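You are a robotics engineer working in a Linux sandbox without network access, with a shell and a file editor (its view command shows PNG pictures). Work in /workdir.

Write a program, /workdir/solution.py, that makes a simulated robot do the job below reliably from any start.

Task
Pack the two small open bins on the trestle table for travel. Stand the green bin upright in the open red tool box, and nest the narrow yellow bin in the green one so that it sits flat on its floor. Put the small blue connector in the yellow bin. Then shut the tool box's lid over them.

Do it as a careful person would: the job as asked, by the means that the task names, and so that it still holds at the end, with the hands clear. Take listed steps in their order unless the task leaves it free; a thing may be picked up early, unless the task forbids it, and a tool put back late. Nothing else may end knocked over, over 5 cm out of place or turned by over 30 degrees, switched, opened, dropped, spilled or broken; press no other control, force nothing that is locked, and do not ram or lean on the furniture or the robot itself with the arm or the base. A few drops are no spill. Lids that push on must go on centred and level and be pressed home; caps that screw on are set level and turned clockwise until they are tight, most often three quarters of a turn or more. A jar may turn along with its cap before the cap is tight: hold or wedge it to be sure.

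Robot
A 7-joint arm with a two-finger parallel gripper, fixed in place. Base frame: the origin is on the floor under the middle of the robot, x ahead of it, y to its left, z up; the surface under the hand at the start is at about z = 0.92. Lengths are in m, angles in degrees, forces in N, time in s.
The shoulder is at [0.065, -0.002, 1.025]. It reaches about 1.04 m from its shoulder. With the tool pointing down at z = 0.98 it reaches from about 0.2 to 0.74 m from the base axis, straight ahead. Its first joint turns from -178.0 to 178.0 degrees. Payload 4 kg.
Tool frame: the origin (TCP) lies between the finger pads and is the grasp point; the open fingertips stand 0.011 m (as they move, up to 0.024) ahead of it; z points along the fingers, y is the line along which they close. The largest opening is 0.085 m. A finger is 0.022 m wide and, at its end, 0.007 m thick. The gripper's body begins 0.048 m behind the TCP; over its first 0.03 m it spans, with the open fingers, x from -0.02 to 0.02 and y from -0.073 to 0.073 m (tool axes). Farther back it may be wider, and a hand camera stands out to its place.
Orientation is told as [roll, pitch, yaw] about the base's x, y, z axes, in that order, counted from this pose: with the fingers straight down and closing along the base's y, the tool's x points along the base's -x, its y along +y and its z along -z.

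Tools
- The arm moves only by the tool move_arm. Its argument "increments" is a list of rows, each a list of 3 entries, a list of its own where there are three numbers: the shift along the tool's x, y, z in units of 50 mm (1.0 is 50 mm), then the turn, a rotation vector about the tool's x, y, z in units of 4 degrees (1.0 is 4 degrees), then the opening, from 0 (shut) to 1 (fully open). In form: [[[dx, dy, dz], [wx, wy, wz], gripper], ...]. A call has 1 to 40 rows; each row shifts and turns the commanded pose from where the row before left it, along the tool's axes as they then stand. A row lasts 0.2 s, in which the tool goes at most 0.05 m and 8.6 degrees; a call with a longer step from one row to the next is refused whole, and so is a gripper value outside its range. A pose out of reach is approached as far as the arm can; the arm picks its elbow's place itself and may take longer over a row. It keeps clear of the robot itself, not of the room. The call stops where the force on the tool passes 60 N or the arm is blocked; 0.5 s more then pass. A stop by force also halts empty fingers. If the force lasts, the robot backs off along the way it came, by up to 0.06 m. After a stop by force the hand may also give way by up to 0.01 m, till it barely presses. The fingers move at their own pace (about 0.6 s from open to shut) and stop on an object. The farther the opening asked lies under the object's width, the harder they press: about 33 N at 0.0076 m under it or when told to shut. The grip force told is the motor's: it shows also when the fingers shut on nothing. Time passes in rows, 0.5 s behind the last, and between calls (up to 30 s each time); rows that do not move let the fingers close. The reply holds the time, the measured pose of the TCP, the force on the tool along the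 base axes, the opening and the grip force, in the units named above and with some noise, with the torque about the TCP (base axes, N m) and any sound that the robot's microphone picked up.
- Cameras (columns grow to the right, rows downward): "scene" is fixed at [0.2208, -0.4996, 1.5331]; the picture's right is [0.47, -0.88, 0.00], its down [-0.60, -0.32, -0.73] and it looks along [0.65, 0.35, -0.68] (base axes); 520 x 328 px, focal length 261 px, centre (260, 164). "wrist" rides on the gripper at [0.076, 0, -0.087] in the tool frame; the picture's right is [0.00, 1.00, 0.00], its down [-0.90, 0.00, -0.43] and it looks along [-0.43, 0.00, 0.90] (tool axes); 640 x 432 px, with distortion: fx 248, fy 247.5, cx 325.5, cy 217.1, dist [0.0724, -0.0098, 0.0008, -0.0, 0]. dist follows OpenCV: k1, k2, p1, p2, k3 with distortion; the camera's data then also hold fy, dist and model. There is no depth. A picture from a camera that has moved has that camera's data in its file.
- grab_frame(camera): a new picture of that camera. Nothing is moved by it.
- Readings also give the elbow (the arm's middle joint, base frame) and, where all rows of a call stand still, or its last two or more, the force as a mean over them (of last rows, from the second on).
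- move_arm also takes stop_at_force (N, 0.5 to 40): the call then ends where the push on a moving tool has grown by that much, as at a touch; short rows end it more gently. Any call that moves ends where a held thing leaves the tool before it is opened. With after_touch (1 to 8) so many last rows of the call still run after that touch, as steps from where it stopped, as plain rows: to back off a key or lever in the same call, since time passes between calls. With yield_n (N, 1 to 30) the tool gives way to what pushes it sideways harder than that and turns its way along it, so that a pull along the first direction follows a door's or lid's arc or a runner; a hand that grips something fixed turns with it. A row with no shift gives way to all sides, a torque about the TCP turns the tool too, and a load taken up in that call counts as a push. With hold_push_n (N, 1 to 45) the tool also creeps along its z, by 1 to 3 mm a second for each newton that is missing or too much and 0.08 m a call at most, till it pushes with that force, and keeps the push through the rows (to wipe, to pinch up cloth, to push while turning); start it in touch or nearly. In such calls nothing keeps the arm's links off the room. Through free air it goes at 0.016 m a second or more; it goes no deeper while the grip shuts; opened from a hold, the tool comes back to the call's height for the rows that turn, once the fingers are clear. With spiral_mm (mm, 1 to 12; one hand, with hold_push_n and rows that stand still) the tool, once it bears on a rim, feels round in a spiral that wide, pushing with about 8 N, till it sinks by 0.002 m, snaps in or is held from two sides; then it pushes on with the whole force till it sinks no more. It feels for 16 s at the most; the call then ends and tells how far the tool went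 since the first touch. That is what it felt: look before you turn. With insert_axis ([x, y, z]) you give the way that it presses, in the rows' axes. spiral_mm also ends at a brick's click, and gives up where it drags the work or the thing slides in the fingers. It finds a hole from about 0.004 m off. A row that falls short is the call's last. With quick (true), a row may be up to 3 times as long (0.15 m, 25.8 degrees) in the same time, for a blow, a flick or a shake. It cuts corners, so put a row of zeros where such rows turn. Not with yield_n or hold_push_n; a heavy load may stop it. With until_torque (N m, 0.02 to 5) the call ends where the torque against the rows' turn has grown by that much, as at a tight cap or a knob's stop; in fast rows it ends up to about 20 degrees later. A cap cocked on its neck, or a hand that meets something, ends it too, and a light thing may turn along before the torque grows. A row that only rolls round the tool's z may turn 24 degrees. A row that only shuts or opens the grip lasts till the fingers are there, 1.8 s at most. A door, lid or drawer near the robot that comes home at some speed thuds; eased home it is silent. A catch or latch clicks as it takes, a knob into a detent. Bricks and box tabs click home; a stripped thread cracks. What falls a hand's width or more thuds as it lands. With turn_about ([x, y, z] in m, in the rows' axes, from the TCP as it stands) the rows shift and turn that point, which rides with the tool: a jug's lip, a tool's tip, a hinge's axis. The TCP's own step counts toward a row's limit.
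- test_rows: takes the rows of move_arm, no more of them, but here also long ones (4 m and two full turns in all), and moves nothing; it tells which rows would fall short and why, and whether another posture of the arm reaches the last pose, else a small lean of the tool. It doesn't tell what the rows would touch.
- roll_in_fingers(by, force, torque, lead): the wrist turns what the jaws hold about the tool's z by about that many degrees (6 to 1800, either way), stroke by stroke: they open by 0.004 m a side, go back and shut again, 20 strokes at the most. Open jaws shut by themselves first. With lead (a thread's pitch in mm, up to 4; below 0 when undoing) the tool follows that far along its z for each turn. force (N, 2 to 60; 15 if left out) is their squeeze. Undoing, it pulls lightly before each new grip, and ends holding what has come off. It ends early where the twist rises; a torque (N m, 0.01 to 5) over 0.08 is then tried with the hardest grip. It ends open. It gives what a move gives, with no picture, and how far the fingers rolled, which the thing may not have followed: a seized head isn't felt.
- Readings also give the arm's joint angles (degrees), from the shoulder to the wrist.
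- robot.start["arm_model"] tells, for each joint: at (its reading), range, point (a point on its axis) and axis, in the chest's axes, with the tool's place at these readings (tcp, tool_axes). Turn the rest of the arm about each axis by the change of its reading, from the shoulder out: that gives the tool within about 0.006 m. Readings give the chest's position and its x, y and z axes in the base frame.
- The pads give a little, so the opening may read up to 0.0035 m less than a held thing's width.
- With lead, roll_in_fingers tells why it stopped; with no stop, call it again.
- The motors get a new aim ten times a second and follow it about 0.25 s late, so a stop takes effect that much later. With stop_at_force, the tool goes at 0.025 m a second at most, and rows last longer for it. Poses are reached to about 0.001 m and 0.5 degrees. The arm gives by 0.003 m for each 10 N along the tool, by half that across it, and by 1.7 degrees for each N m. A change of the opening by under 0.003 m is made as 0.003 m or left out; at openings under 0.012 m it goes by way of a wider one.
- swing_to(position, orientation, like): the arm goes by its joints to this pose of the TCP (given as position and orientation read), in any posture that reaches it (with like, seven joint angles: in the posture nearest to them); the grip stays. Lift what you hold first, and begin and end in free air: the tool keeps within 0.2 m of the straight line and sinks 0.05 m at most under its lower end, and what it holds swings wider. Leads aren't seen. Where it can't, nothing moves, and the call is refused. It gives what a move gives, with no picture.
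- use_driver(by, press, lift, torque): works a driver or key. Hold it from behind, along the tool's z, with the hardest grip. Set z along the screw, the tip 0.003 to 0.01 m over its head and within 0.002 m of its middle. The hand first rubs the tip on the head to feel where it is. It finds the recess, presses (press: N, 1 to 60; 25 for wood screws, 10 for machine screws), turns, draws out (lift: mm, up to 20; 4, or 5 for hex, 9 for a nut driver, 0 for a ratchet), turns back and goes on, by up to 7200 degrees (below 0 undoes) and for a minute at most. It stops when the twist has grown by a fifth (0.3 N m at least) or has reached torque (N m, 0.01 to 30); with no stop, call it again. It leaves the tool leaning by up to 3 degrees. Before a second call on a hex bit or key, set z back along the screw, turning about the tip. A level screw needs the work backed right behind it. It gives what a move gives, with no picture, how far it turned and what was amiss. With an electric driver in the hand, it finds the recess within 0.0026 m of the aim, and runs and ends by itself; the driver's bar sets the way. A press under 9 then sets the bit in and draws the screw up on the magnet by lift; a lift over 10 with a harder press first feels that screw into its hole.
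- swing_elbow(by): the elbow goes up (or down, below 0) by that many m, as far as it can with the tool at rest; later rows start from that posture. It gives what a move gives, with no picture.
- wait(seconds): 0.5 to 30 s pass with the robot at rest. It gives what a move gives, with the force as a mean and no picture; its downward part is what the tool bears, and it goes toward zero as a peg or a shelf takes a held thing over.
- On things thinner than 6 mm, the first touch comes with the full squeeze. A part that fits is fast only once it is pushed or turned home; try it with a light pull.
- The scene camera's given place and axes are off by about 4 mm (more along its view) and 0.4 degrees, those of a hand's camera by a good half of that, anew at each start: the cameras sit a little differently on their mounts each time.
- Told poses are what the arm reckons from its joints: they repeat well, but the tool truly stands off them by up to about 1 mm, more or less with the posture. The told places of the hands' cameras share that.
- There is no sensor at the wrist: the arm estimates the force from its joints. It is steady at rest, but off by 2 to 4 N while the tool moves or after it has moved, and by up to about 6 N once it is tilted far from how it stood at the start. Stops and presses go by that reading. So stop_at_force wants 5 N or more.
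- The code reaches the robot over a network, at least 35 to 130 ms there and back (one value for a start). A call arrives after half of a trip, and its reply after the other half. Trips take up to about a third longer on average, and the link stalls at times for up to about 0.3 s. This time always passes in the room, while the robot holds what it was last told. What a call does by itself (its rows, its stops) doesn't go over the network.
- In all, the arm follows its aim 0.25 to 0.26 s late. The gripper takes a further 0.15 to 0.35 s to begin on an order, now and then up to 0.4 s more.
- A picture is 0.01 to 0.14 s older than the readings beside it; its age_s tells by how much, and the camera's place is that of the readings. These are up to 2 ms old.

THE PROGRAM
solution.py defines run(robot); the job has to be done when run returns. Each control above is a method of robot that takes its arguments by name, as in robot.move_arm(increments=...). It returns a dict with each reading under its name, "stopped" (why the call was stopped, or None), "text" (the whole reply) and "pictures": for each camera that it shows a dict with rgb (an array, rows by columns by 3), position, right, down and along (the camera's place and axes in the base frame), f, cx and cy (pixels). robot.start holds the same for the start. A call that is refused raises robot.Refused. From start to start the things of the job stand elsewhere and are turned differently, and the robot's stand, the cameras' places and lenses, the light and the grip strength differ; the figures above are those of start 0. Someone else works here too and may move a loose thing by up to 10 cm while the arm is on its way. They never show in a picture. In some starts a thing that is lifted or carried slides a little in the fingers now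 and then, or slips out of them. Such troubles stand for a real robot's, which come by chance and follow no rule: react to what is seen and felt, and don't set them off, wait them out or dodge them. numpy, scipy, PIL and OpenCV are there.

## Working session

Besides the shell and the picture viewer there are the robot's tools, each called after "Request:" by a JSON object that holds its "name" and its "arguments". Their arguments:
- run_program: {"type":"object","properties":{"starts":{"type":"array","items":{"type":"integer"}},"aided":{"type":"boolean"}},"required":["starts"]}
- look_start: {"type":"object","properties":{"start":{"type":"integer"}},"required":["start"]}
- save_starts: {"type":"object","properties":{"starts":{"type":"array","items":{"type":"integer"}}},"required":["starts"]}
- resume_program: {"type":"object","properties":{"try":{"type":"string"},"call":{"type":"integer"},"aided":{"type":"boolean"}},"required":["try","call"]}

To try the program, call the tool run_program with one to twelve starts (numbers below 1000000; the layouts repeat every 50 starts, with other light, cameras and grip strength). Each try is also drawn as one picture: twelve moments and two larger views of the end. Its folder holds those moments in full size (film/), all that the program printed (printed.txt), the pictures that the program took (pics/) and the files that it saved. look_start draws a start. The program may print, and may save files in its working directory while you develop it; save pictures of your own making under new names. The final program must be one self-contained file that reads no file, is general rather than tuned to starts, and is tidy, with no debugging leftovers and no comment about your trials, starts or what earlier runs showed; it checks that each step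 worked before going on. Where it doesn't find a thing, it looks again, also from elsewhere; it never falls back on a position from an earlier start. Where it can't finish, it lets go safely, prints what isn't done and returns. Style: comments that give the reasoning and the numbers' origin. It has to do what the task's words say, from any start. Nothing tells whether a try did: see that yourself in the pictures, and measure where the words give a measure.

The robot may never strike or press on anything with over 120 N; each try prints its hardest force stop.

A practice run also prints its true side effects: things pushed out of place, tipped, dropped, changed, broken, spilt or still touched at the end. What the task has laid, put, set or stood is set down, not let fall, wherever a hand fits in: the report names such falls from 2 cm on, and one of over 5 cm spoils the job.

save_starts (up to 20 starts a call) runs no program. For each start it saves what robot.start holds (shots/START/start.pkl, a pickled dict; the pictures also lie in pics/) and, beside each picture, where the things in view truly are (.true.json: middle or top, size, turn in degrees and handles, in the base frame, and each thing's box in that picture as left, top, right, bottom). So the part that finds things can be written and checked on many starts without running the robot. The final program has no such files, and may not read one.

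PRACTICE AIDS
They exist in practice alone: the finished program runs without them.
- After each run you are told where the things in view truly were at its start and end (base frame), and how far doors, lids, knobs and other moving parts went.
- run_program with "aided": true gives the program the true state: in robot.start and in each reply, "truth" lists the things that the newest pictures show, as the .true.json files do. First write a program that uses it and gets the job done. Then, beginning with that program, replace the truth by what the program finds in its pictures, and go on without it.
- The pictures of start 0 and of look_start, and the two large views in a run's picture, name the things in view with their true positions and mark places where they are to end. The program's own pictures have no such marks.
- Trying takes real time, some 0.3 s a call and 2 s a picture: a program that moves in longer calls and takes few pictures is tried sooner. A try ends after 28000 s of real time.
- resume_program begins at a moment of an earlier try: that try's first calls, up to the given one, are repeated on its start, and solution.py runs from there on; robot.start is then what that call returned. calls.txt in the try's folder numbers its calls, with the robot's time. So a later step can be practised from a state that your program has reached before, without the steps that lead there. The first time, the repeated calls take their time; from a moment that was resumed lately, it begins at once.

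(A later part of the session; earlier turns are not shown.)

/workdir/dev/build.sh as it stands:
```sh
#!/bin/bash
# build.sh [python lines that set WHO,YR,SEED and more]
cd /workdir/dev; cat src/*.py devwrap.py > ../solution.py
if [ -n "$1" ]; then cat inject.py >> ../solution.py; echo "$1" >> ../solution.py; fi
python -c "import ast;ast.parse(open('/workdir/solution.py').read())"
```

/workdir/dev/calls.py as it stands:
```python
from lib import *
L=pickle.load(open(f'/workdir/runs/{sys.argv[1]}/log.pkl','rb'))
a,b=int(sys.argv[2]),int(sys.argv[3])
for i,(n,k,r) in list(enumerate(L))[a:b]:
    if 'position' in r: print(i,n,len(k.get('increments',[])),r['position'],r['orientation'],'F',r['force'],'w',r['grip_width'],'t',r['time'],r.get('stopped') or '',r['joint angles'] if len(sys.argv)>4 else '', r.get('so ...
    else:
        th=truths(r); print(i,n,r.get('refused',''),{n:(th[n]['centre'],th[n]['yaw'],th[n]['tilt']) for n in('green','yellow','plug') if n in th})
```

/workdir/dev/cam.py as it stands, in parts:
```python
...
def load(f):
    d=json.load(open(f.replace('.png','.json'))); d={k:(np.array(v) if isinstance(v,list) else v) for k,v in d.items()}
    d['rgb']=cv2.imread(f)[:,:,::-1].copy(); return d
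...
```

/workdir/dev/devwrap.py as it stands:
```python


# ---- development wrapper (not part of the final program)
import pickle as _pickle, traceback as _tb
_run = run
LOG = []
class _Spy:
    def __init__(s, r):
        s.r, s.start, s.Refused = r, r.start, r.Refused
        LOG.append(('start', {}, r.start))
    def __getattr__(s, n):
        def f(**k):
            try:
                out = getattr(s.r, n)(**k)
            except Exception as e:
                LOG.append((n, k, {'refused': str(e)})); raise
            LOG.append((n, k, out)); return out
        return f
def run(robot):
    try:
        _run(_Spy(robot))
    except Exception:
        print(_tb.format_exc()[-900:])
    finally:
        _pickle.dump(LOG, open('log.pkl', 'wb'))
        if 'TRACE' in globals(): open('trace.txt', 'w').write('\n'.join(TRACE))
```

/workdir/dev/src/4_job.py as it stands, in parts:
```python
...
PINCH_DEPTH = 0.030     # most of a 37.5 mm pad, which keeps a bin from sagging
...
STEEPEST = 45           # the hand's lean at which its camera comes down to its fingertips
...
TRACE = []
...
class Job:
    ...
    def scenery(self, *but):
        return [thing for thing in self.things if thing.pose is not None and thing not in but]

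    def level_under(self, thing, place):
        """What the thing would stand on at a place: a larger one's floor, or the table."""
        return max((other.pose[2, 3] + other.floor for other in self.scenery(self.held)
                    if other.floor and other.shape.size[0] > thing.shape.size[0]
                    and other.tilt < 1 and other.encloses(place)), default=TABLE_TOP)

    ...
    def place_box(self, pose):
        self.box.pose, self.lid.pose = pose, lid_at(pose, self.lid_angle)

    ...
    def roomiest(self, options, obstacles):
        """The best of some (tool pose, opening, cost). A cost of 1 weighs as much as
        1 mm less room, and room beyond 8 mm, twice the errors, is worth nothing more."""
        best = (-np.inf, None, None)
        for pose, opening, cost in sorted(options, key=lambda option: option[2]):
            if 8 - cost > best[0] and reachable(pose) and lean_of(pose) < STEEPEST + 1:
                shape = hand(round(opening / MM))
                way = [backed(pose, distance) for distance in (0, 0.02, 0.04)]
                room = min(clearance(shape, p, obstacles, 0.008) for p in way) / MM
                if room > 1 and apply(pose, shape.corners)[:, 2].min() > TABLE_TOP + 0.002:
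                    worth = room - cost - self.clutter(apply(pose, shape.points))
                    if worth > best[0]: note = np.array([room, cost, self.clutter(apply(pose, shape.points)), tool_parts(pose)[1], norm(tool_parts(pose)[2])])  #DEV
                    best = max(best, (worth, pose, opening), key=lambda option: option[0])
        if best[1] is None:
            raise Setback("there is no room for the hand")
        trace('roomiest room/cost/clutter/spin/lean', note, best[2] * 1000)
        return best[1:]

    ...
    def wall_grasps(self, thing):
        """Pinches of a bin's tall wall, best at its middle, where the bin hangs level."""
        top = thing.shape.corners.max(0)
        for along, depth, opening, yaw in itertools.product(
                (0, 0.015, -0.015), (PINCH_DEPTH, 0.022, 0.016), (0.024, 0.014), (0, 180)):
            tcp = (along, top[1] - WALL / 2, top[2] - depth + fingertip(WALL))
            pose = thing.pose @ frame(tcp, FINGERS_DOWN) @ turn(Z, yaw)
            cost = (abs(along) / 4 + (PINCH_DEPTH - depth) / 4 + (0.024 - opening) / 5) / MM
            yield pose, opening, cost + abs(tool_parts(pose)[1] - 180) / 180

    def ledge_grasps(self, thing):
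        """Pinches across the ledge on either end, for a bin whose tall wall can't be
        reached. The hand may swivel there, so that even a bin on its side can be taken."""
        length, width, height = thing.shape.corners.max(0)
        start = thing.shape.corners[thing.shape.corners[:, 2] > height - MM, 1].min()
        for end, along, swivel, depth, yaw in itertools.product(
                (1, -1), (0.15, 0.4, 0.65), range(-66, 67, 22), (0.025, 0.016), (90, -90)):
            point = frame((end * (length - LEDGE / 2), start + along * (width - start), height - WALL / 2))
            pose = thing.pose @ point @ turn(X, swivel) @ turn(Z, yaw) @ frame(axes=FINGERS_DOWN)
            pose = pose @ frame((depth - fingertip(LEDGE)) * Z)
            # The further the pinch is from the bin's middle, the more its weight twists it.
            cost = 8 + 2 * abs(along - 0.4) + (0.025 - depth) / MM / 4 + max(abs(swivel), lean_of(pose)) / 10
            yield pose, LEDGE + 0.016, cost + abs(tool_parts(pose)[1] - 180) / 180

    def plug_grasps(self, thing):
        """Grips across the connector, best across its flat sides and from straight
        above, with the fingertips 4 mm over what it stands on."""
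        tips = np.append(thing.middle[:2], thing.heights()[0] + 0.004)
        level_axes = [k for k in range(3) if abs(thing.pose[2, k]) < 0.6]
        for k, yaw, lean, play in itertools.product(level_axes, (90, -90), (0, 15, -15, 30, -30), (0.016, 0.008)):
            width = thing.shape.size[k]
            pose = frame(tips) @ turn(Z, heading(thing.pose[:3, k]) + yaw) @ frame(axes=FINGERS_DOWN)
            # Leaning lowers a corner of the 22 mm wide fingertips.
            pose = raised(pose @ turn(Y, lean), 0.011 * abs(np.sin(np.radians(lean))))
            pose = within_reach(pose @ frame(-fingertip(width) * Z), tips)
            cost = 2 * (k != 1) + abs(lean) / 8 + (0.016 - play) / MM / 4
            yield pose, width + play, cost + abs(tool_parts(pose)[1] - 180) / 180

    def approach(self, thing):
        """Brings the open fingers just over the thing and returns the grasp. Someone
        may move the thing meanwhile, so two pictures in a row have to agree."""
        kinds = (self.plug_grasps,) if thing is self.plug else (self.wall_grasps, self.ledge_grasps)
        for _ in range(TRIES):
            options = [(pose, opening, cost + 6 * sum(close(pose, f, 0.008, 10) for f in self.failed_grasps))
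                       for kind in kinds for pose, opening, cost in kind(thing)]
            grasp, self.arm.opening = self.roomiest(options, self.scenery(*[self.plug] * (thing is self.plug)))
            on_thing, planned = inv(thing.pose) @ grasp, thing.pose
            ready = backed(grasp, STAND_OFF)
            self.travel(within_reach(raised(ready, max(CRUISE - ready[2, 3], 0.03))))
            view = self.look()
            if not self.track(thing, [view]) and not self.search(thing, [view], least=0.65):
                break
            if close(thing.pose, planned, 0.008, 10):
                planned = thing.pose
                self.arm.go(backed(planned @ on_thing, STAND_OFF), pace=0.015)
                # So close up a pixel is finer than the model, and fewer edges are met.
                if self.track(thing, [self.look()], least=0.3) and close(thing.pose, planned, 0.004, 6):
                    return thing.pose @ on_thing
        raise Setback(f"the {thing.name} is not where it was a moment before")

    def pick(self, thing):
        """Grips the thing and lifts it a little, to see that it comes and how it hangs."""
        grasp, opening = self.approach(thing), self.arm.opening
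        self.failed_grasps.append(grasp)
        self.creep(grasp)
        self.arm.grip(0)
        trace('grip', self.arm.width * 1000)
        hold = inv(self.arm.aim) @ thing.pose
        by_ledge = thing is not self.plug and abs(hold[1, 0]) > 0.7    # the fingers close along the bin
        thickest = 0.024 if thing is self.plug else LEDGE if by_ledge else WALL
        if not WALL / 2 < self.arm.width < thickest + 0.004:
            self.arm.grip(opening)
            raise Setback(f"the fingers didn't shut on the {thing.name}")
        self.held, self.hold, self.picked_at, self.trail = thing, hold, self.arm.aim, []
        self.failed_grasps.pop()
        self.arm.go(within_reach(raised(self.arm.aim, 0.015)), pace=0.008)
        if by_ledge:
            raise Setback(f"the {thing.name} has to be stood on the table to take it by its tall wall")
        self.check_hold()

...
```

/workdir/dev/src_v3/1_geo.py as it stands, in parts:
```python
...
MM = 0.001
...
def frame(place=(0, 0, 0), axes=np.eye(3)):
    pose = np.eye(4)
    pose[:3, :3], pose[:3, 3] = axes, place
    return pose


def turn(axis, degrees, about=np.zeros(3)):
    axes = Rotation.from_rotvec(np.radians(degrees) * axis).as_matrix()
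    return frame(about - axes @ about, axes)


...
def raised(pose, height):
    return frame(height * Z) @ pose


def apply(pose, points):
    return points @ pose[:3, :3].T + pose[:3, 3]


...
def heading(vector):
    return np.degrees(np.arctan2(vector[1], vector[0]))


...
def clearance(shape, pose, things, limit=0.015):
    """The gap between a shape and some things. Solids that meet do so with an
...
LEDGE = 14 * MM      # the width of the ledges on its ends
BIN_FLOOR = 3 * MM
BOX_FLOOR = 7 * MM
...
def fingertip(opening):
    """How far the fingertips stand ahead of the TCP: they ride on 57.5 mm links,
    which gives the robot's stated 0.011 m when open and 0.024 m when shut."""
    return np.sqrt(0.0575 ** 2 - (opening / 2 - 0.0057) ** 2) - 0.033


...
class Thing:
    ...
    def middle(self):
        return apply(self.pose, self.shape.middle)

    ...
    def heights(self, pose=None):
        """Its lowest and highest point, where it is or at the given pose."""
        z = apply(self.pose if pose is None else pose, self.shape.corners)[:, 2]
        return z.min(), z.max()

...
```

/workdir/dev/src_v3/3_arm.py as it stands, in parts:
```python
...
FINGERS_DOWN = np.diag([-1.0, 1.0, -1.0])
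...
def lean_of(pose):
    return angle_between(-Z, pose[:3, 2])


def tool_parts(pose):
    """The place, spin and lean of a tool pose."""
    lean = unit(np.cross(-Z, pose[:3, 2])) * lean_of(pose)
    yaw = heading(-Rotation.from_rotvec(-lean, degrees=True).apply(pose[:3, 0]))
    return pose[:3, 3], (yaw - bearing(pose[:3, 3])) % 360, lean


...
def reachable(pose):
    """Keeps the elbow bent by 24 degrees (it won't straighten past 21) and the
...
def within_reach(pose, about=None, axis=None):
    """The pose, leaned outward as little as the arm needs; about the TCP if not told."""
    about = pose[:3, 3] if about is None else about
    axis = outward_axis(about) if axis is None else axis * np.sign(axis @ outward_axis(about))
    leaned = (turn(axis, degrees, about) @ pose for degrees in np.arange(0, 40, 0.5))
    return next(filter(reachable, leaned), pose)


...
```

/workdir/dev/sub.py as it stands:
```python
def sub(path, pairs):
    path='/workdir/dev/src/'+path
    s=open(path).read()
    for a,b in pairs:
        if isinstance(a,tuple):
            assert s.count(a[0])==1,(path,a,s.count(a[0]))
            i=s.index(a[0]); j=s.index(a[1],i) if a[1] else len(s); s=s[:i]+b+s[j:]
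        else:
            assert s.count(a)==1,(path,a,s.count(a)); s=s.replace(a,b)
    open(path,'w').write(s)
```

```bash
cd /workdir/dev; python summ.py 016; for s in 51 52 53 55 56 57; do echo == $s; grep -E "INJECT|SETBACK|roomiest|grip" ../runs/016_start$s/trace.txt; done; python calls.py 016_start53 75 125
```

```text
016_start51 g z0.967 t0 y z0.958 t0 p z0.944 t90 d8 | down -0.24* 1.50* 1.65* | room 15 10 15 15 15 12 | rm 8.0 8.0 8.0 8.0 8.0 4.5 6.2 4.6 | lid ['100.06', '100.41', '-0.90']
     76 SETBACK the held thing left the tool [0.5307, -0.0701, 1.1103] t 138.2
016_start52 g z0.967 t0 y z0.958 t0 p z0.947 t0 d2 | down -1.29* 2.96* 3.75* | room 15 9 15 15 15 15 12 | rm 8.0 8.0 8.0 8.0 4.5 8.0 4.5 | lid ['99.16', '99.40', '99.00', '-0.79']
     42 SETBACK the held thing left the tool [0.4018, -0.0339, 1.1121] t 95.1
     92 SETBACK the held thing left the tool [0.4011, -0.0406, 1.11] t 194.0
016_start53 g z0.967 t0 y z0.958 t0 p z0.943 t0 d58 | down -1.96* 2.23* | room 15 15 15 15 15 15 | rm 8.0 8.0 8.0 8.0 8.0 4.5 | lid ['98.99', '98.79', '99.06', '99.16', '98.91', '98.80', '98.99', '99.10', '98.69', '98.99', '99.02', '98.99', '99.01']
     45 SETBACK the held thing left the tool [0.4025, -0.0438, 1.1128] t 96.2
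     93 SETBACK the held thing left the tool [0.64, 0.0168, 1.1104] t 188.9
     119 SETBACK there is no room for the hand [0.5512, -0.0409, 1.1703] t 240.2
     146 SETBACK there is no room for the hand [0.5514, -0.0403, 1.1696] t 288.1
     176 SETBACK there is no room for the hand [0.5517, -0.0404, 1.1706] t 339.8
     209 SETBACK there is no room for the hand [0.5518, -0.0404, 1.1704] t 394.8
     243 SETBACK there is no room for the hand [0.5517, -0.041, 1.1696] t 453.7
     278 SETBACK there is no room for the hand [0.5514, -0.0408, 1.1698] t 521.5
016_start55 g z0.967 t0 y z0.958 t0 p z0.944 t90 d22 | down -1.64* 1.05* | room 15 9 15 15 15 14 | rm 8.0 8.0 8.0 4.5 | lid ['98.94', '98.87', '99.16', '-0.97']
     72 SETBACK the held thing left the tool [0.6963, -0.1011, 1.11] t 137.2
016_start56 g z0.967 t0 y z0.958 t0 p z0.947 t90 d4 | down -1.45* -0.59* -0.25* 0.69* | room 15 8 15 15 15 15 13 | rm 8.0 8.0 8.0 8.0 8.0 4.5 3.5 5.3 8.0 8.0 4.7 | lid ['98.83', '98.35', '99.69', '-0.85']
     81 SETBACK the held thing left the tool [0.5678, -0.062, 1.1106] t 147.5
     99 SETBACK a place is out of the arm's reach [0.5323, -0.0489, 0.9657] t 184.0
016_start57 g z0.967 t0 y z0.958 t0 p z0.944 t90 d27 | down -1.60* 0.71* | room 15 10 15 15 15 15 13 | rm 8.0 8.0 8.0 8.0 6.7 5.5 | lid ['99.39', '98.69', '98.90', '97.72', '-0.83']
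     94 SETBACK the held thing left the tool [0.7016, -0.1093, 1.1094] t 182.4
== 51
9 roomiest room/cost/clutter/spin/lean [8.0 0.1 0.0 167.2 0.0] 24.00
13 roomiest room/cost/clutter/spin/lean [8.0 0.1 0.0 168.0 0.0] 24.00
15 roomiest room/cost/clutter/spin/lean [8.0 0.1 0.0 169.5 0.0] 24.00
21 grip 3.80
38 roomiest room/cost/clutter/spin/lean [8.0 0.1 0.9 201.2 0.0] 24.00
44 grip 3.80
67 roomiest room/cost/clutter/spin/lean [8.0 0.2 0.0 214.2 0.0] 33.40
73 grip 17.90
75 roomiest room/cost/clutter/spin/lean [4.5 0.0 0.0 168.7 0.0] 26.90
75 INJECT blue [22.4 -147.4 173.6]
76 SETBACK the held thing left the tool
86 roomiest room/cost/clutter/spin/lean [6.2 4.1 0.1 213.1 15.0] 39.00
92 grip 24.00
94 roomiest room/cost/clutter/spin/lean [4.6 0.5 3.1 183.9 15.0] 33.00
== 52
9 roomiest room/cost/clutter/spin/lean [8.0 0.4 0.2 255.1 0.0] 24.00
15 grip 4.10
33 roomiest room/cost/clutter/spin/lean [8.0 0.0 0.0 176.8 0.0] 24.00
39 grip 4.10
42 SETBACK the held thing left the tool
52 roomiest room/cost/clutter/spin/lean [8.0 0.3 0.0 134.3 0.0] 24.00
58 grip 4.10
83 roomiest room/cost/clutter/spin/lean [8.0 0.2 0.0 221.4 0.0] 33.40
89 grip 18.10
91 roomiest room/cost/clutter/spin/lean [4.5 0.0 0.0 343.4 0.0] 27.10
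91 INJECT blue [8.6 -48.6 173.7]
92 SETBACK the held thing left the tool
102 roomiest room/cost/clutter/spin/lean [8.0 0.4 0.1 257.2 0.0] 33.40
108 grip 18.10
110 roomiest room/cost/clutter/spin/lean [4.5 0.0 0.5 343.7 0.0] 27.10
== 53
9 roomiest room/cost/clutter/spin/lean [8.0 0.3 0.0 234.4 0.0] 24.00
13 roomiest room/cost/clutter/spin/lean [8.0 0.3 0.0 229.7 0.0] 24.00
19 grip 4.00
36 roomiest room/cost/clutter/spin/lean [8.0 0.6 0.0 281.6 0.0] 24.00
42 grip 4.00
45 SETBACK the held thing left the tool
55 roomiest room/cost/clutter/spin/lean [8.0 0.4 0.0 257.2 0.0] 24.00
61 grip 4.00
84 roomiest room/cost/clutter/spin/lean [8.0 0.0 0.7 175.1 0.0] 33.40
90 grip 18.10
92 roomiest room/cost/clutter/spin/lean [4.5 0.0 0.0 166.0 0.0] 27.10
92 INJECT blue [-18.1 -40.2 173.7]
93 SETBACK the held thing left the tool
119 SETBACK there is no room for the hand
146 SETBACK there is no room for the hand
176 SETBACK there is no room for the hand
209 SETBACK there is no room for the hand
243 SETBACK there is no room for the hand
278 SETBACK there is no room for the hand
== 55
9 roomiest room/cost/clutter/spin/lean [8.0 0.1 0.1 159.6 0.0] 24.00
15 grip 3.90
32 roomiest room/cost/clutter/spin/lean [8.0 0.0 0.0 179.2 0.0] 24.00
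40 grip 3.90
63 roomiest room/cost/clutter/spin/lean [8.0 0.0 0.0 184.7 0.0] 33.40
69 grip 18.00
71 roomiest room/cost/clutter/spin/lean [4.5 0.0 0.7 189.5 0.0] 27.00
71 INJECT blue [1.1 19.0 173.7]
72 SETBACK the held thing left the tool
== 56
9 roomiest room/cost/clutter/spin/lean [8.0 0.5 0.3 263.9 0.0] 24.00
15 grip 4.00
33 roomiest room/cost/clutter/spin/lean [8.0 0.0 0.2 188.0 0.0] 24.00
37 roomiest room/cost/clutter/spin/lean [8.0 0.0 0.0 175.2 0.0] 24.00
40 roomiest room/cost/clutter/spin/lean [8.0 0.0 0.1 171.5 0.0] 24.00
46 grip 4.00
72 roomiest room/cost/clutter/spin/lean [8.0 0.3 0.1 226.8 0.0] 33.40
78 grip 18.20
80 roomiest room/cost/clutter/spin/lean [4.5 0.0 0.0 183.1 0.0] 27.20
80 INJECT blue [16.8 -113.5 173.5]
81 SETBACK the held thing left the tool
91 roomiest room/cost/clutter/spin/lean [3.5 3.9 4.6 202.7 30.0] 33.40
97 grip 18.20
99 roomiest room/cost/clutter/spin/lean [5.3 5.6 1.8 16.0 10.9] 27.20
99 SETBACK a place is out of the arm's reach
100 roomiest room/cost/clutter/spin/lean [8.0 0.6 0.0 244.8 30.0] 27.20
118 roomiest room/cost/clutter/spin/lean [8.0 2.2 0.1 152.9 0.0] 40.00
124 grip 24.10
126 roomiest room/cost/clutter/spin/lean [4.7 0.0 2.3 183.0 0.0] 33.10
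== 57
9 roomiest room/cost/clutter/spin/lean [8.0 0.4 2.2 260.4 0.0] 24.00
13 roomiest room/cost/clutter/spin/lean [8.0 0.4 2.6 260.3 0.0] 24.00
15 roomiest room/cost/clutter/spin/lean [8.0 0.5 0.0 261.5 0.0] 24.00
21 grip 3.90
38 roomiest room/cost/clutter/spin/lean [8.0 0.2 0.3 207.9 0.0] 24.00
44 grip 3.90
85 roomiest room/cost/clutter/spin/lean [6.7 2.1 0.0 143.4 9.9] 33.40
91 grip 18.40
93 roomiest room/cost/clutter/spin/lean [5.5 0.9 0.7 203.2 5.8] 27.40
93 INJECT blue [5.2 23.8 170.7]
94 SETBACK the held thing left the tool
75 grab_frame  {'green': ([0.685, -0.001, 0.967], 91.0, 0), 'yellow': ([0.697, 0.0, 0.965], 91.0, 0), 'plug': ([0.493, 0.063, 0.932], 3.0, 0)}
76 move_arm 1 [0.6647, -0.0034, 1.0021] [0.0, -1.0, 91.0] F [2.0, -0.1, 0.0] w 0.004 t 152.3   
77 move_arm 19 [0.6649, -0.003, 0.9966] [-0.1, -0.8, 91.0] F [0.5, -0.8, 0.8] w 0.004 t 155.3 stopped in row 12: the force on the tool changed by as much as was asked; the commanded pose now lies on the row's line, as far along as the tool got  
78 move_arm 2 [0.6649, -0.0031, 0.9966] [0.2, -1.2, 91.0] F [0.8, -1.0, 2.4] w 0.0128 t 156.5   
79 move_arm 7 [0.6648, -0.0037, 1.032] [0.1, -1.2, 91.0] F [-0.1, 0.0, 0.8] w 0.0128 t 158.4   
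80 move_arm 4 [0.665, -0.0044, 1.11] [-0.6, -1.1, 91.0] F [0.7, 0.0, 0.6] w 0.0128 t 159.8   
81 move_arm 2 [0.6647, -0.0041, 1.11] [-0.6, -1.1, 91.0] F [0.5, -0.7, 1.3] w 0.0853 t 161.8   
82 grab_frame  {'green': ([0.685, -0.001, 0.967], 91.0, 0), 'yellow': ([0.698, -0.002, 0.958], 91.0, 0), 'plug': ([0.493, 0.063, 0.932], 3.0, 0)}
83 move_arm 3 [0.5939, -0.0044, 1.1096] [-0.2, -0.3, 91.0] F [0.9, 0.5, -0.1] w 0.0853 t 163.1   
84 grab_frame  {'green': ([0.685, -0.001, 0.967], 91.0, 0), 'yellow': ([0.698, -0.002, 0.958], 91.0, 0), 'plug': ([0.493, 0.063, 0.932], 3.0, 0)}
85 move_arm 24 [0.4945, 0.0633, 1.1107] [-0.4, -0.1, -176.3] F [0.2, -0.1, 0.7] w 0.0336 t 170.2   
86 grab_frame  {'green': ([0.685, -0.001, 0.967], 91.0, 0), 'yellow': ([0.698, -0.002, 0.958], 91.0, 0), 'plug': ([0.493, 0.063, 0.932], 3.0, 0)}
87 move_arm 8 [0.4941, 0.0627, 0.9958] [-0.4, -0.2, -176.4] F [0.6, 0.2, 1.1] w 0.0336 t 172.7   
88 grab_frame  {'green': ([0.685, -0.001, 0.967], 91.0, 0), 'yellow': ([0.698, -0.002, 0.958], 91.0, 0), 'plug': ([0.493, 0.063, 0.932], 3.0, 0)}
89 move_arm 10 [0.4933, 0.0628, 0.9493] [-0.4, -0.2, -176.4] F [-0.5, -0.1, 2.6] w 0.0336 t 175.6   
90 move_arm 2 [0.4932, 0.0628, 0.9493] [-0.4, -0.2, -176.4] F [-0.5, -0.1, 2.7] w 0.0181 t 177.1   
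91 move_arm 2 [0.4929, 0.0627, 0.9644] [-0.4, -0.2, -176.4] F [0.2, 0.9, 0.9] w 0.0181 t 178.1   
92 grab_frame  {'green': ([0.685, -0.001, 0.967], 91.0, 0), 'yellow': ([0.698, -0.002, 0.958], 91.0, 0), 'plug': ([0.493, 0.063, 0.947], 4.0, 0)}
93 move_arm 14 [0.64, 0.0168, 1.1104] [-1.1, 4.7, 170.7] F [-0.9, -2.2, 0.4] w 0.0 t 188.9 the held thing left the tool  
94 move_arm 2 [0.64, 0.0168, 1.1104] [-1.1, 4.7, 170.7] F [-0.9, -2.2, 0.3] w 0.0 t 189.8   
95 move_arm 11 [0.4011, -0.0389, 1.1698] [-0.2, 0.4, 162.2] F [1.1, 0.0, 0.8] w 0.0 t 192.6   
96 move_arm 11 [0.4015, -0.0393, 1.1699] [-0.1, -0.1, 83.0] F [0.7, -0.1, 0.6] w 0.0 t 195.4   
97 grab_frame  {'green': ([0.685, -0.001, 0.967], 91.0, 0), 'yellow': ([0.698, -0.002, 0.958], 91.0, 0), 'plug': ([0.643, 0.017, 0.943], -31.0, 0)}
98 move_arm 13 [0.4015, -0.0397, 1.17] [-0.2, -0.1, 172.9] F [0.7, -0.1, 0.3] w 0.0 t 198.8   
99 grab_frame  {'green': ([0.685, -0.001, 0.967], 91.0, 0), 'yellow': ([0.698, -0.002, 0.958], 91.0, 0), 'plug': ([0.643, 0.017, 0.943], -31.0, 0)}
100 move_arm 13 [0.4013, -0.0392, 1.1699] [0.1, 0.1, -97.0] F [1.0, 0.3, 0.9] w 0.0 t 202.2   
101 grab_frame  {'green': ([0.685, -0.001, 0.967], 91.0, 0), 'yellow': ([0.698, -0.002, 0.958], 91.0, 0), 'plug': ([0.643, 0.017, 0.943], -31.0, 0)}
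102 move_arm 33 [0.4016, -0.0395, 1.1696] [-45.0, -0.1, 82.7] F [0.5, -1.1, -0.2] w 0.0 t 209.6   
103 grab_frame  {'green': ([0.685, -0.001, 0.967], 91.0, 0), 'yellow': ([0.698, -0.002, 0.958], 91.0, 0), 'plug': ([0.643, 0.017, 0.943], -31.0, 0)}
104 move_arm 9 [0.4016, -0.0393, 1.1699] [-0.3, 0.0, 83.1] F [0.0, 0.5, -0.6] w 0.0 t 214.2   
105 move_arm 1 [0.4017, -0.0393, 1.1698] [-0.3, 0.0, 83.1] F [0.0, 0.5, -0.7] w 0.0 t 215.0   
106 grab_frame  {'green': ([0.685, -0.001, 0.967], 91.0, 0), 'yellow': ([0.698, -0.002, 0.958], 91.0, 0), 'plug': ([0.643, 0.017, 0.943], -31.0, 0)}
107 move_arm 13 [0.4018, -0.0391, 1.1698] [-0.1, -0.1, 172.9] F [0.1, -0.6, 2.2] w 0.0 t 218.3   
108 grab_frame  {'green': ([0.685, -0.001, 0.967], 91.0, 0), 'yellow': ([0.698, -0.002, 0.958], 91.0, 0), 'plug': ([0.643, 0.017, 0.943], -31.0, 0)}
109 move_arm 13 [0.4013, -0.0391, 1.1698] [0.1, 0.0, -97.0] F [-0.1, 1.5, 0.1] w 0.0 t 221.6   
110 grab_frame  {'green': ([0.685, -0.001, 0.967], 91.0, 0), 'yellow': ([0.698, -0.002, 0.958], 91.0, 0), 'plug': ([0.643, 0.017, 0.943], -31.0, 0)}
111 move_arm 34 [0.4011, -0.0393, 1.1696] [-44.9, -0.2, 82.6] F [0.7, -0.7, 1.1] w 0.0 t 229.1   
112 grab_frame  {'green': ([0.685, -0.001, 0.967], 91.0, 0), 'yellow': ([0.698, -0.002, 0.958], 91.0, 0), 'plug': ([0.643, 0.017, 0.943], -31.0, 0)}
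113 move_arm 9 [0.5513, -0.0409, 1.1693] [0.0, 0.0, 85.0] F [0.3, -1.0, 0.4] w 0.0 t 232.8   
114 move_arm 1 [0.5511, -0.0407, 1.1698] [-0.1, 0.0, 85.0] F [0.2, -0.8, 0.5] w 0.0 t 233.5   
115 grab_frame  {'green': ([0.685, -0.001, 0.967], 91.0, 0), 'yellow': ([0.698, -0.002, 0.958], 91.0, 0), 'plug': ([0.643, 0.017, 0.943], -31.0, 0)}
116 move_arm 13 [0.5511, -0.0406, 1.1695] [-0.2, 0.1, 174.9] F [1.2, 0.6, 1.1] w 0.0 t 236.8   
117 grab_frame  {'green': ([0.685, -0.001, 0.967], 91.0, 0), 'yellow': ([0.698, -0.002, 0.958], 91.0, 0), 'plug': ([0.643, 0.017, 0.943], -31.0, 0)}
118 move_arm 13 [0.5512, -0.0409, 1.1703] [0.2, 0.1, -95.1] F [0.6, 0.5, 1.0] w 0.0 t 240.2   
119 grab_frame  {'green': ([0.685, -0.001, 0.967], 91.0, 0), 'yellow': ([0.698, -0.002, 0.958], 91.0, 0), 'plug': ([0.643, 0.017, 0.943], -31.0, 0)}
120 move_arm 2 [0.5512, -0.0406, 1.1702] [0.2, 0.1, -95.2] F [0.8, -0.1, 0.8] w 0.0 t 244.4   
121 move_arm 7 [0.4016, -0.0387, 1.1689] [-0.1, 0.1, -97.3] F [1.0, -0.4, 0.0] w 0.0 t 246.4   
122 wait 0 [0.4015, -0.039, 1.17] [-0.1, 0.0, -97.2] F [0.4, -1.1, 0.4] w 0.0 t 247.4   
123 move_arm 1 [0.4015, -0.039, 1.17] [-0.1, 0.0, -97.2] F [0.4, -1.0, 0.5] w 0.0 t 248.2   
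124 grab_frame  {'green': ([0.685, -0.001, 0.967], 91.0, 0), 'yellow': ([0.698, -0.002, 0.958], 91.0, 0), 'plug': ([0.643, 0.017, 0.943], -31.0, 0)}
```

```bash
cd /workdir/dev; python - <<'E'
from sub import sub
sub('4_job.py',[
(('    def plug_grasps(self, thing):','    def approach('),'''    def plug_grasps(self, thing):
        """Grips across the connector, best across its flat sides, from straight above
        and with the fingertips 4 mm over what it stands on. In a tight corner it is
        taken higher up, off its middle or askew; the pads then turn it square."""
        corners, foot = apply(thing.pose, thing.shape.corners), np.append(thing.middle[:2], thing.heights()[0])
        square = heading(next(axis for axis in thing.pose[:3, :3].T if abs(axis[2]) < 0.6))
        for yaw, lean, aside, over, play in itertools.product(
                range(0, 360, 15), (0, 10, -10, 25, -25), (0, 0.006, -0.006), (0.004, 0.012), (0.016, 0.008)):
            pose = frame(foot) @ turn(Z, square + yaw) @ frame((aside, 0, over), FINGERS_DOWN)
            tips, width = pose[:3, 3], np.ptp(corners @ pose[:3, 1])
            # Leaning lowers a corner of the 22 mm wide fingertips.
            pose = raised(pose @ turn(Y, lean), 0.011 * abs(np.sin(np.radians(lean))))
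            cost = ((width - 0.017) / 3 + abs(aside) / 4 + (over - 0.004) / 4 + (0.016 - play) / 4) / MM
            yield (within_reach(pose @ frame(-fingertip(width) * Z), tips), width + play,
                   cost + abs(lean) / 8 + abs((yaw + 45) % 90 - 45) / 15)

'''),
('''            cost = (abs(along) / 4 + (PINCH_DEPTH - depth) / 4 + (0.024 - opening) / 5) / MM
            yield pose, opening, cost + abs(tool_parts(pose)[1] - 180) / 180
''','''            yield pose, opening, (abs(along) / 4 + (PINCH_DEPTH - depth) / 4 + (0.024 - opening) / 5) / MM
'''),
('''            yield pose, LEDGE + 0.016, cost + abs(tool_parts(pose)[1] - 180) / 180
''','''            yield pose, LEDGE + 0.016, cost
'''),
('''        best = (-np.inf, None, None)
        for pose, opening, cost in sorted(options, key=lambda option: option[2]):
            if 8 - cost > best[0] and reachable(pose) and lean_of(pose) < STEEPEST + 1:
''','''        best = (-np.inf, None, None)
        for pose, opening, cost in sorted(options, key=lambda option: option[2]):
            wound = abs(tool_parts(pose)[1] - 180) / 160    # the last joint keeps some travel for the way in
            cost += wound
            if 8 - cost > best[0] and wound < 1 and reachable(pose) and lean_of(pose) < STEEPEST + 1:
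'''),
('thickest = 0.024 if thing is self.plug','thickest = 0.026 if thing is self.plug'),
])
E
cat > t22.py <<'E'
from lib import *
LOG=[0]
class R: 
    start=pickle.load(open('/workdir/runs/016_start53/log.pkl','rb'))[0][2]
job=Job(R); job.clutter=lambda p:0
job.place_box(frame((0.68,0,0.92))@turn(Z,-90))
job.green.pose=job.box.pose@frame((0,0.005,BOX_FLOOR))@turn(Z,180)
job.yellow.pose=job.green.pose@frame((0,-0.012,BIN_FLOOR))
rs=np.random.RandomState(0)
def trial(x,y,yaw,side):
    p=job.plug; lying=(np.eye(4),turn(X,90),turn(Y,90))[side]
    pose=job.box.pose@frame((x,y,0))@turn(Z,yaw)@lying@frame(-p.shape.middle)
    p.pose=None
    pose=raised(pose,job.level_under(p,apply(pose,p.shape.middle))-p.heights(pose)[0])
    if clearance(p.shape,raised(pose,0.001),job.scenery(p))<0: return None
    p.pose=pose; t=time.time()
    try:
        job.roomiest(list(job.plug_grasps(p)),job.scenery(p)); return TRACE[-1][33:],round(time.time()-t,1)
    except Setback: return 'NO',round(time.time()-t,1)
print(trial(-0.017,-0.037,59,0))
for k in range(40):
    x,y=rs.uniform(-.15,.15),rs.uniform(-.14,-0.01)
    r=trial(x,y,rs.uniform(0,360),rs.randint(3))
    if r: print(round(x*1000),round(y*1000),r)
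E
python t22.py
```

```text
Traceback (most recent call last):
  File "/workdir/dev/t22.py", line 20, in <module>
    print(trial(-0.017,-0.037,59,0))
          ~~~~~^^^^^^^^^^^^^^^^^^^^
  File "/workdir/dev/t22.py", line 18, in trial
    job.roomiest(list(job.plug_grasps(p)),job.scenery(p)); return TRACE[-1][33:],round(time.time()-t,1)
    ~~~~~~~~~~~~^^^^^^^^^^^^^^^^^^^^^^^^^^^^^^^^^^^^^^^^^
  File "<string>", line 997, in roomiest
  File "<string>", line 740, in trace
NameError: name 'LOG' is not defined
```

```bash
cd /workdir/dev; sed -i 's/^LOG=\[0\]/import lib; lib.LOG=[0]/' t22.py; python t22.py
```

```text
('/lean [2.9 5.7 0.0 177.3 0.0] 39.57', 8.6)
15 -47 ('NO', 9.2)
-120 -14 ('/lean [5.4 7.8 0.0 253.4 0.0] 44.48', 5.9)
-43 -42 ('NO', 9.7)
21 -83 ('NO', 5.7)
49 -138 ('/lean [8.0 8.2 0.0 200.4 25.0] 41.92', 3.2)
-121 -13 ('/lean [5.3 7.0 0.0 261.9 0.0] 44.88', 4.1)
-133 -81 ('NO', 5.8)
-65 -124 ('/lean [7.6 9.5 0.0 158.4 25.0] 41.34', 3.5)
20 -28 ('NO', 12.2)
-122 -65 ('NO', 5.9)
50 -123 ('/lean [3.7 7.1 0.0 188.9 25.0] 37.21', 4.5)
99 -139 ('/lean [8.0 5.5 0.0 180.6 25.0] 37.09', 1.9)
119 -57 ('NO', 6.1)
-21 -122 ('/lean [2.4 10.1 0.0 164.6 25.0] 47.78', 5.0)
```

```bash
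cd /workdir/dev; python - <<'E'
from sub import sub
sub('4_job.py',[
(('    def plug_grasps(self, thing):','    def approach('),'''    def plug_grasps(self, thing):
        """Grips across the connector, best across its flat sides, from straight above
        and with the fingertips 4 mm over what it stands on. Next to a wall it is taken
        higher up, off its middle or in line with the box; the pads then turn it square."""
        corners, foot = apply(thing.pose, thing.shape.corners), np.append(thing.middle[:2], thing.heights()[0])
        square = heading(next(axis for axis in thing.pose[:3, :3].T if abs(axis[2]) < 0.6))
        for line, quarter, lean, aside, over, play in itertools.product(
                (square, heading(self.box.pose[:3, 0])), range(0, 360, 90), (0, 5, -5, 10, -10, 17, -17, 28, -28),
                (0, 0.0035, -0.0035, 0.007, -0.007), (0.004, 0.012), (0.016, 0.008)):
            pose = frame(foot) @ turn(Z, line + quarter) @ frame((aside, 0, over), FINGERS_DOWN)
            tips, width = pose[:3, 3], np.ptp(corners @ pose[:3, 1])
            # Leaning lowers a corner of the 22 mm wide fingertips.
            pose = raised(pose @ turn(Y, lean), 0.011 * abs(np.sin(np.radians(lean))))
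            cost = ((width - 0.017) / 3 + abs(aside) / 3 + (over - 0.004) / 4 + (0.016 - play) / 4) / MM
            yield (within_reach(pose @ frame(-fingertip(width) * Z), tips), width + play,
                   cost + abs(lean) / 8 + (line != square))

'''),
])
E
sed -i 's/range(40)/range(70)/' t22.py; python t22.py
```

```text
('/lean [2.9 3.9 0.0 178.3 5.0] 39.67', 8.7)
15 -47 ('/lean [3.1 6.6 0.0 181.5 5.0] 48.01', 8.2)
-120 -14 ('/lean [5.7 5.9 0.0 258.6 5.0] 44.50', 5.8)
-43 -42 ('NO', 11.2)
21 -83 ('NO', 7.5)
49 -138 ('/lean [8.0 6.9 0.0 185.9 17.0] 40.85', 3.8)
-121 -13 ('/lean [5.8 5.7 0.0 258.5 5.0] 43.84', 5.8)
-133 -81 ('NO', 7.8)
-65 -124 ('/lean [5.0 8.4 0.0 172.2 28.0] 37.62', 6.6)
20 -28 ('/lean [1.0 6.8 0.0 185.2 10.0] 40.00', 15.2)
-122 -65 ('NO', 6.6)
50 -123 ('/lean [4.7 8.1 0.0 186.0 28.0] 36.58', 7.0)
99 -139 ('/lean [7.7 4.8 0.0 191.7 10.0] 40.36', 5.3)
119 -57 ('NO', 8.4)
-21 -122 ('/lean [4.5 11.0 0.0 177.4 28.0] 45.48', 7.0)
-108 -136 ('/lean [8.0 3.1 0.0 161.1 5.0] 40.00', 2.6)
-96 -118 ('/lean [7.0 6.9 0.0 155.3 17.0] 40.00', 6.1)
27 -45 ('NO', 11.4)
54 -81 ('NO', 7.4)
134 -45 ('NO', 7.5)
137 -79 ('NO', 7.3)
121 -129 ('/lean [8.0 7.5 0.0 194.2 28.0] 41.64', 3.9)
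```

```bash
cd /workdir/dev; cat > slips.py <<'E'
from lib import *
n=0
for d in sorted(glob.glob('/workdir/runs/0*_start*')):
    if not os.path.exists(d+'/log.pkl') or int(d.split('/')[-1][:3])<int(sys.argv[1]): continue
    L=pickle.load(open(d+'/log.pkl','rb')); n+=1
    for i,(nm,k,r) in enumerate(L):
        if 'left the tool' in (r.get('stopped') or '') and r['stopped']!='the held thing left the tool':
            j=max(q for q in range(i) if 'position' in L[q][2])
            print(d.split('/')[-1],i,'w%.0f'%(L[j][2]['grip_width']*1000),'from',L[j][2]['position'],'to',r['position'],'t',r['time'],'rows',len(k['increments']),r['stopped'][:30])
print(n)
E
python slips.py 5
```

```text
010_start8 50 w4 from [0.5611, 0.1297, 1.0842] to [0.419, 0.2159, 1.084] t 101.6 rows 31 stopped in row 11: the held th
011_start11 24 w4 from [0.4956, 0.1858, 1.0164] to [0.4781, 0.1438, 1.1205] t 62.6 rows 40 stopped in row 5: the held thi
011_start13 23 w4 from [0.6119, 0.0025, 1.1306] to [0.6123, 0.0028, 1.0577] t 65.5 rows 15 stopped in row 15: the held th
011_start5 18 w4 from [0.4284, 0.0746, 1.0157] to [0.4252, 0.0448, 1.1189] t 41.8 rows 35 stopped in row 5: the held thi
011_start5 65 w4 from [0.4207, -0.0618, 0.9928] to [0.401, -0.1429, 1.0951] t 120.6 rows 31 stopped in row 8: the held thi
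011_start7 18 w4 from [0.4709, 0.0394, 1.0159] to [0.5673, -0.1078, 1.138] t 42.8 rows 40 stopped in row 38: the held th
011_start8 18 w4 from [0.3819, 0.3985, 1.016] to [0.3918, 0.3465, 1.1181] t 50.6 rows 40 stopped in row 5: the held thi
011_start8 36 w4 from [0.3775, 0.3934, 1.0153] to [0.399, 0.2976, 1.119] t 75.5 rows 40 stopped in row 7: the held thi
011_start9 40 w4 from [0.4257, -0.1804, 0.9919] to [0.403, -0.1446, 1.0976] t 80.5 rows 30 stopped in row 13: the held th
013_start20 18 w4 from [0.3886, -0.0424, 1.0095] to [0.6052, -0.0531, 1.134] t 45.3 rows 27 stopped in row 26: the held th
014_start18 82 w4 from [0.4193, 0.1958, 1.0089] to [0.4105, 0.0851, 1.1323] t 193.9 rows 35 stopped in row 8: the held thi
014_start20 22 w4 from [0.6124, -0.0506, 1.1015] to [0.6121, -0.0498, 1.0683] t 47.0 rows 15 stopped in row 7: the held thi
015_start28 271 w4 from [0.3561, 0.0868, 1.0091] to [0.6122, -0.0502, 1.1321] t 473.7 rows 25 stopped in row 25: the held th
016_start52 42 w4 from [0.3806, -0.1024, 0.9858] to [0.4018, -0.0339, 1.1121] t 95.1 rows 28 stopped in row 17: the held th
016_start53 45 w4 from [0.3416, -0.1079, 0.9861] to [0.4025, -0.0438, 1.1128] t 96.2 rows 40 stopped in row 13: the held th
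47
```

```bash
cd /workdir/dev; ./build.sh "WHO=['yellow']; YR=(-0.13,0.015); SEED=3"
```

```text
(no output)
```

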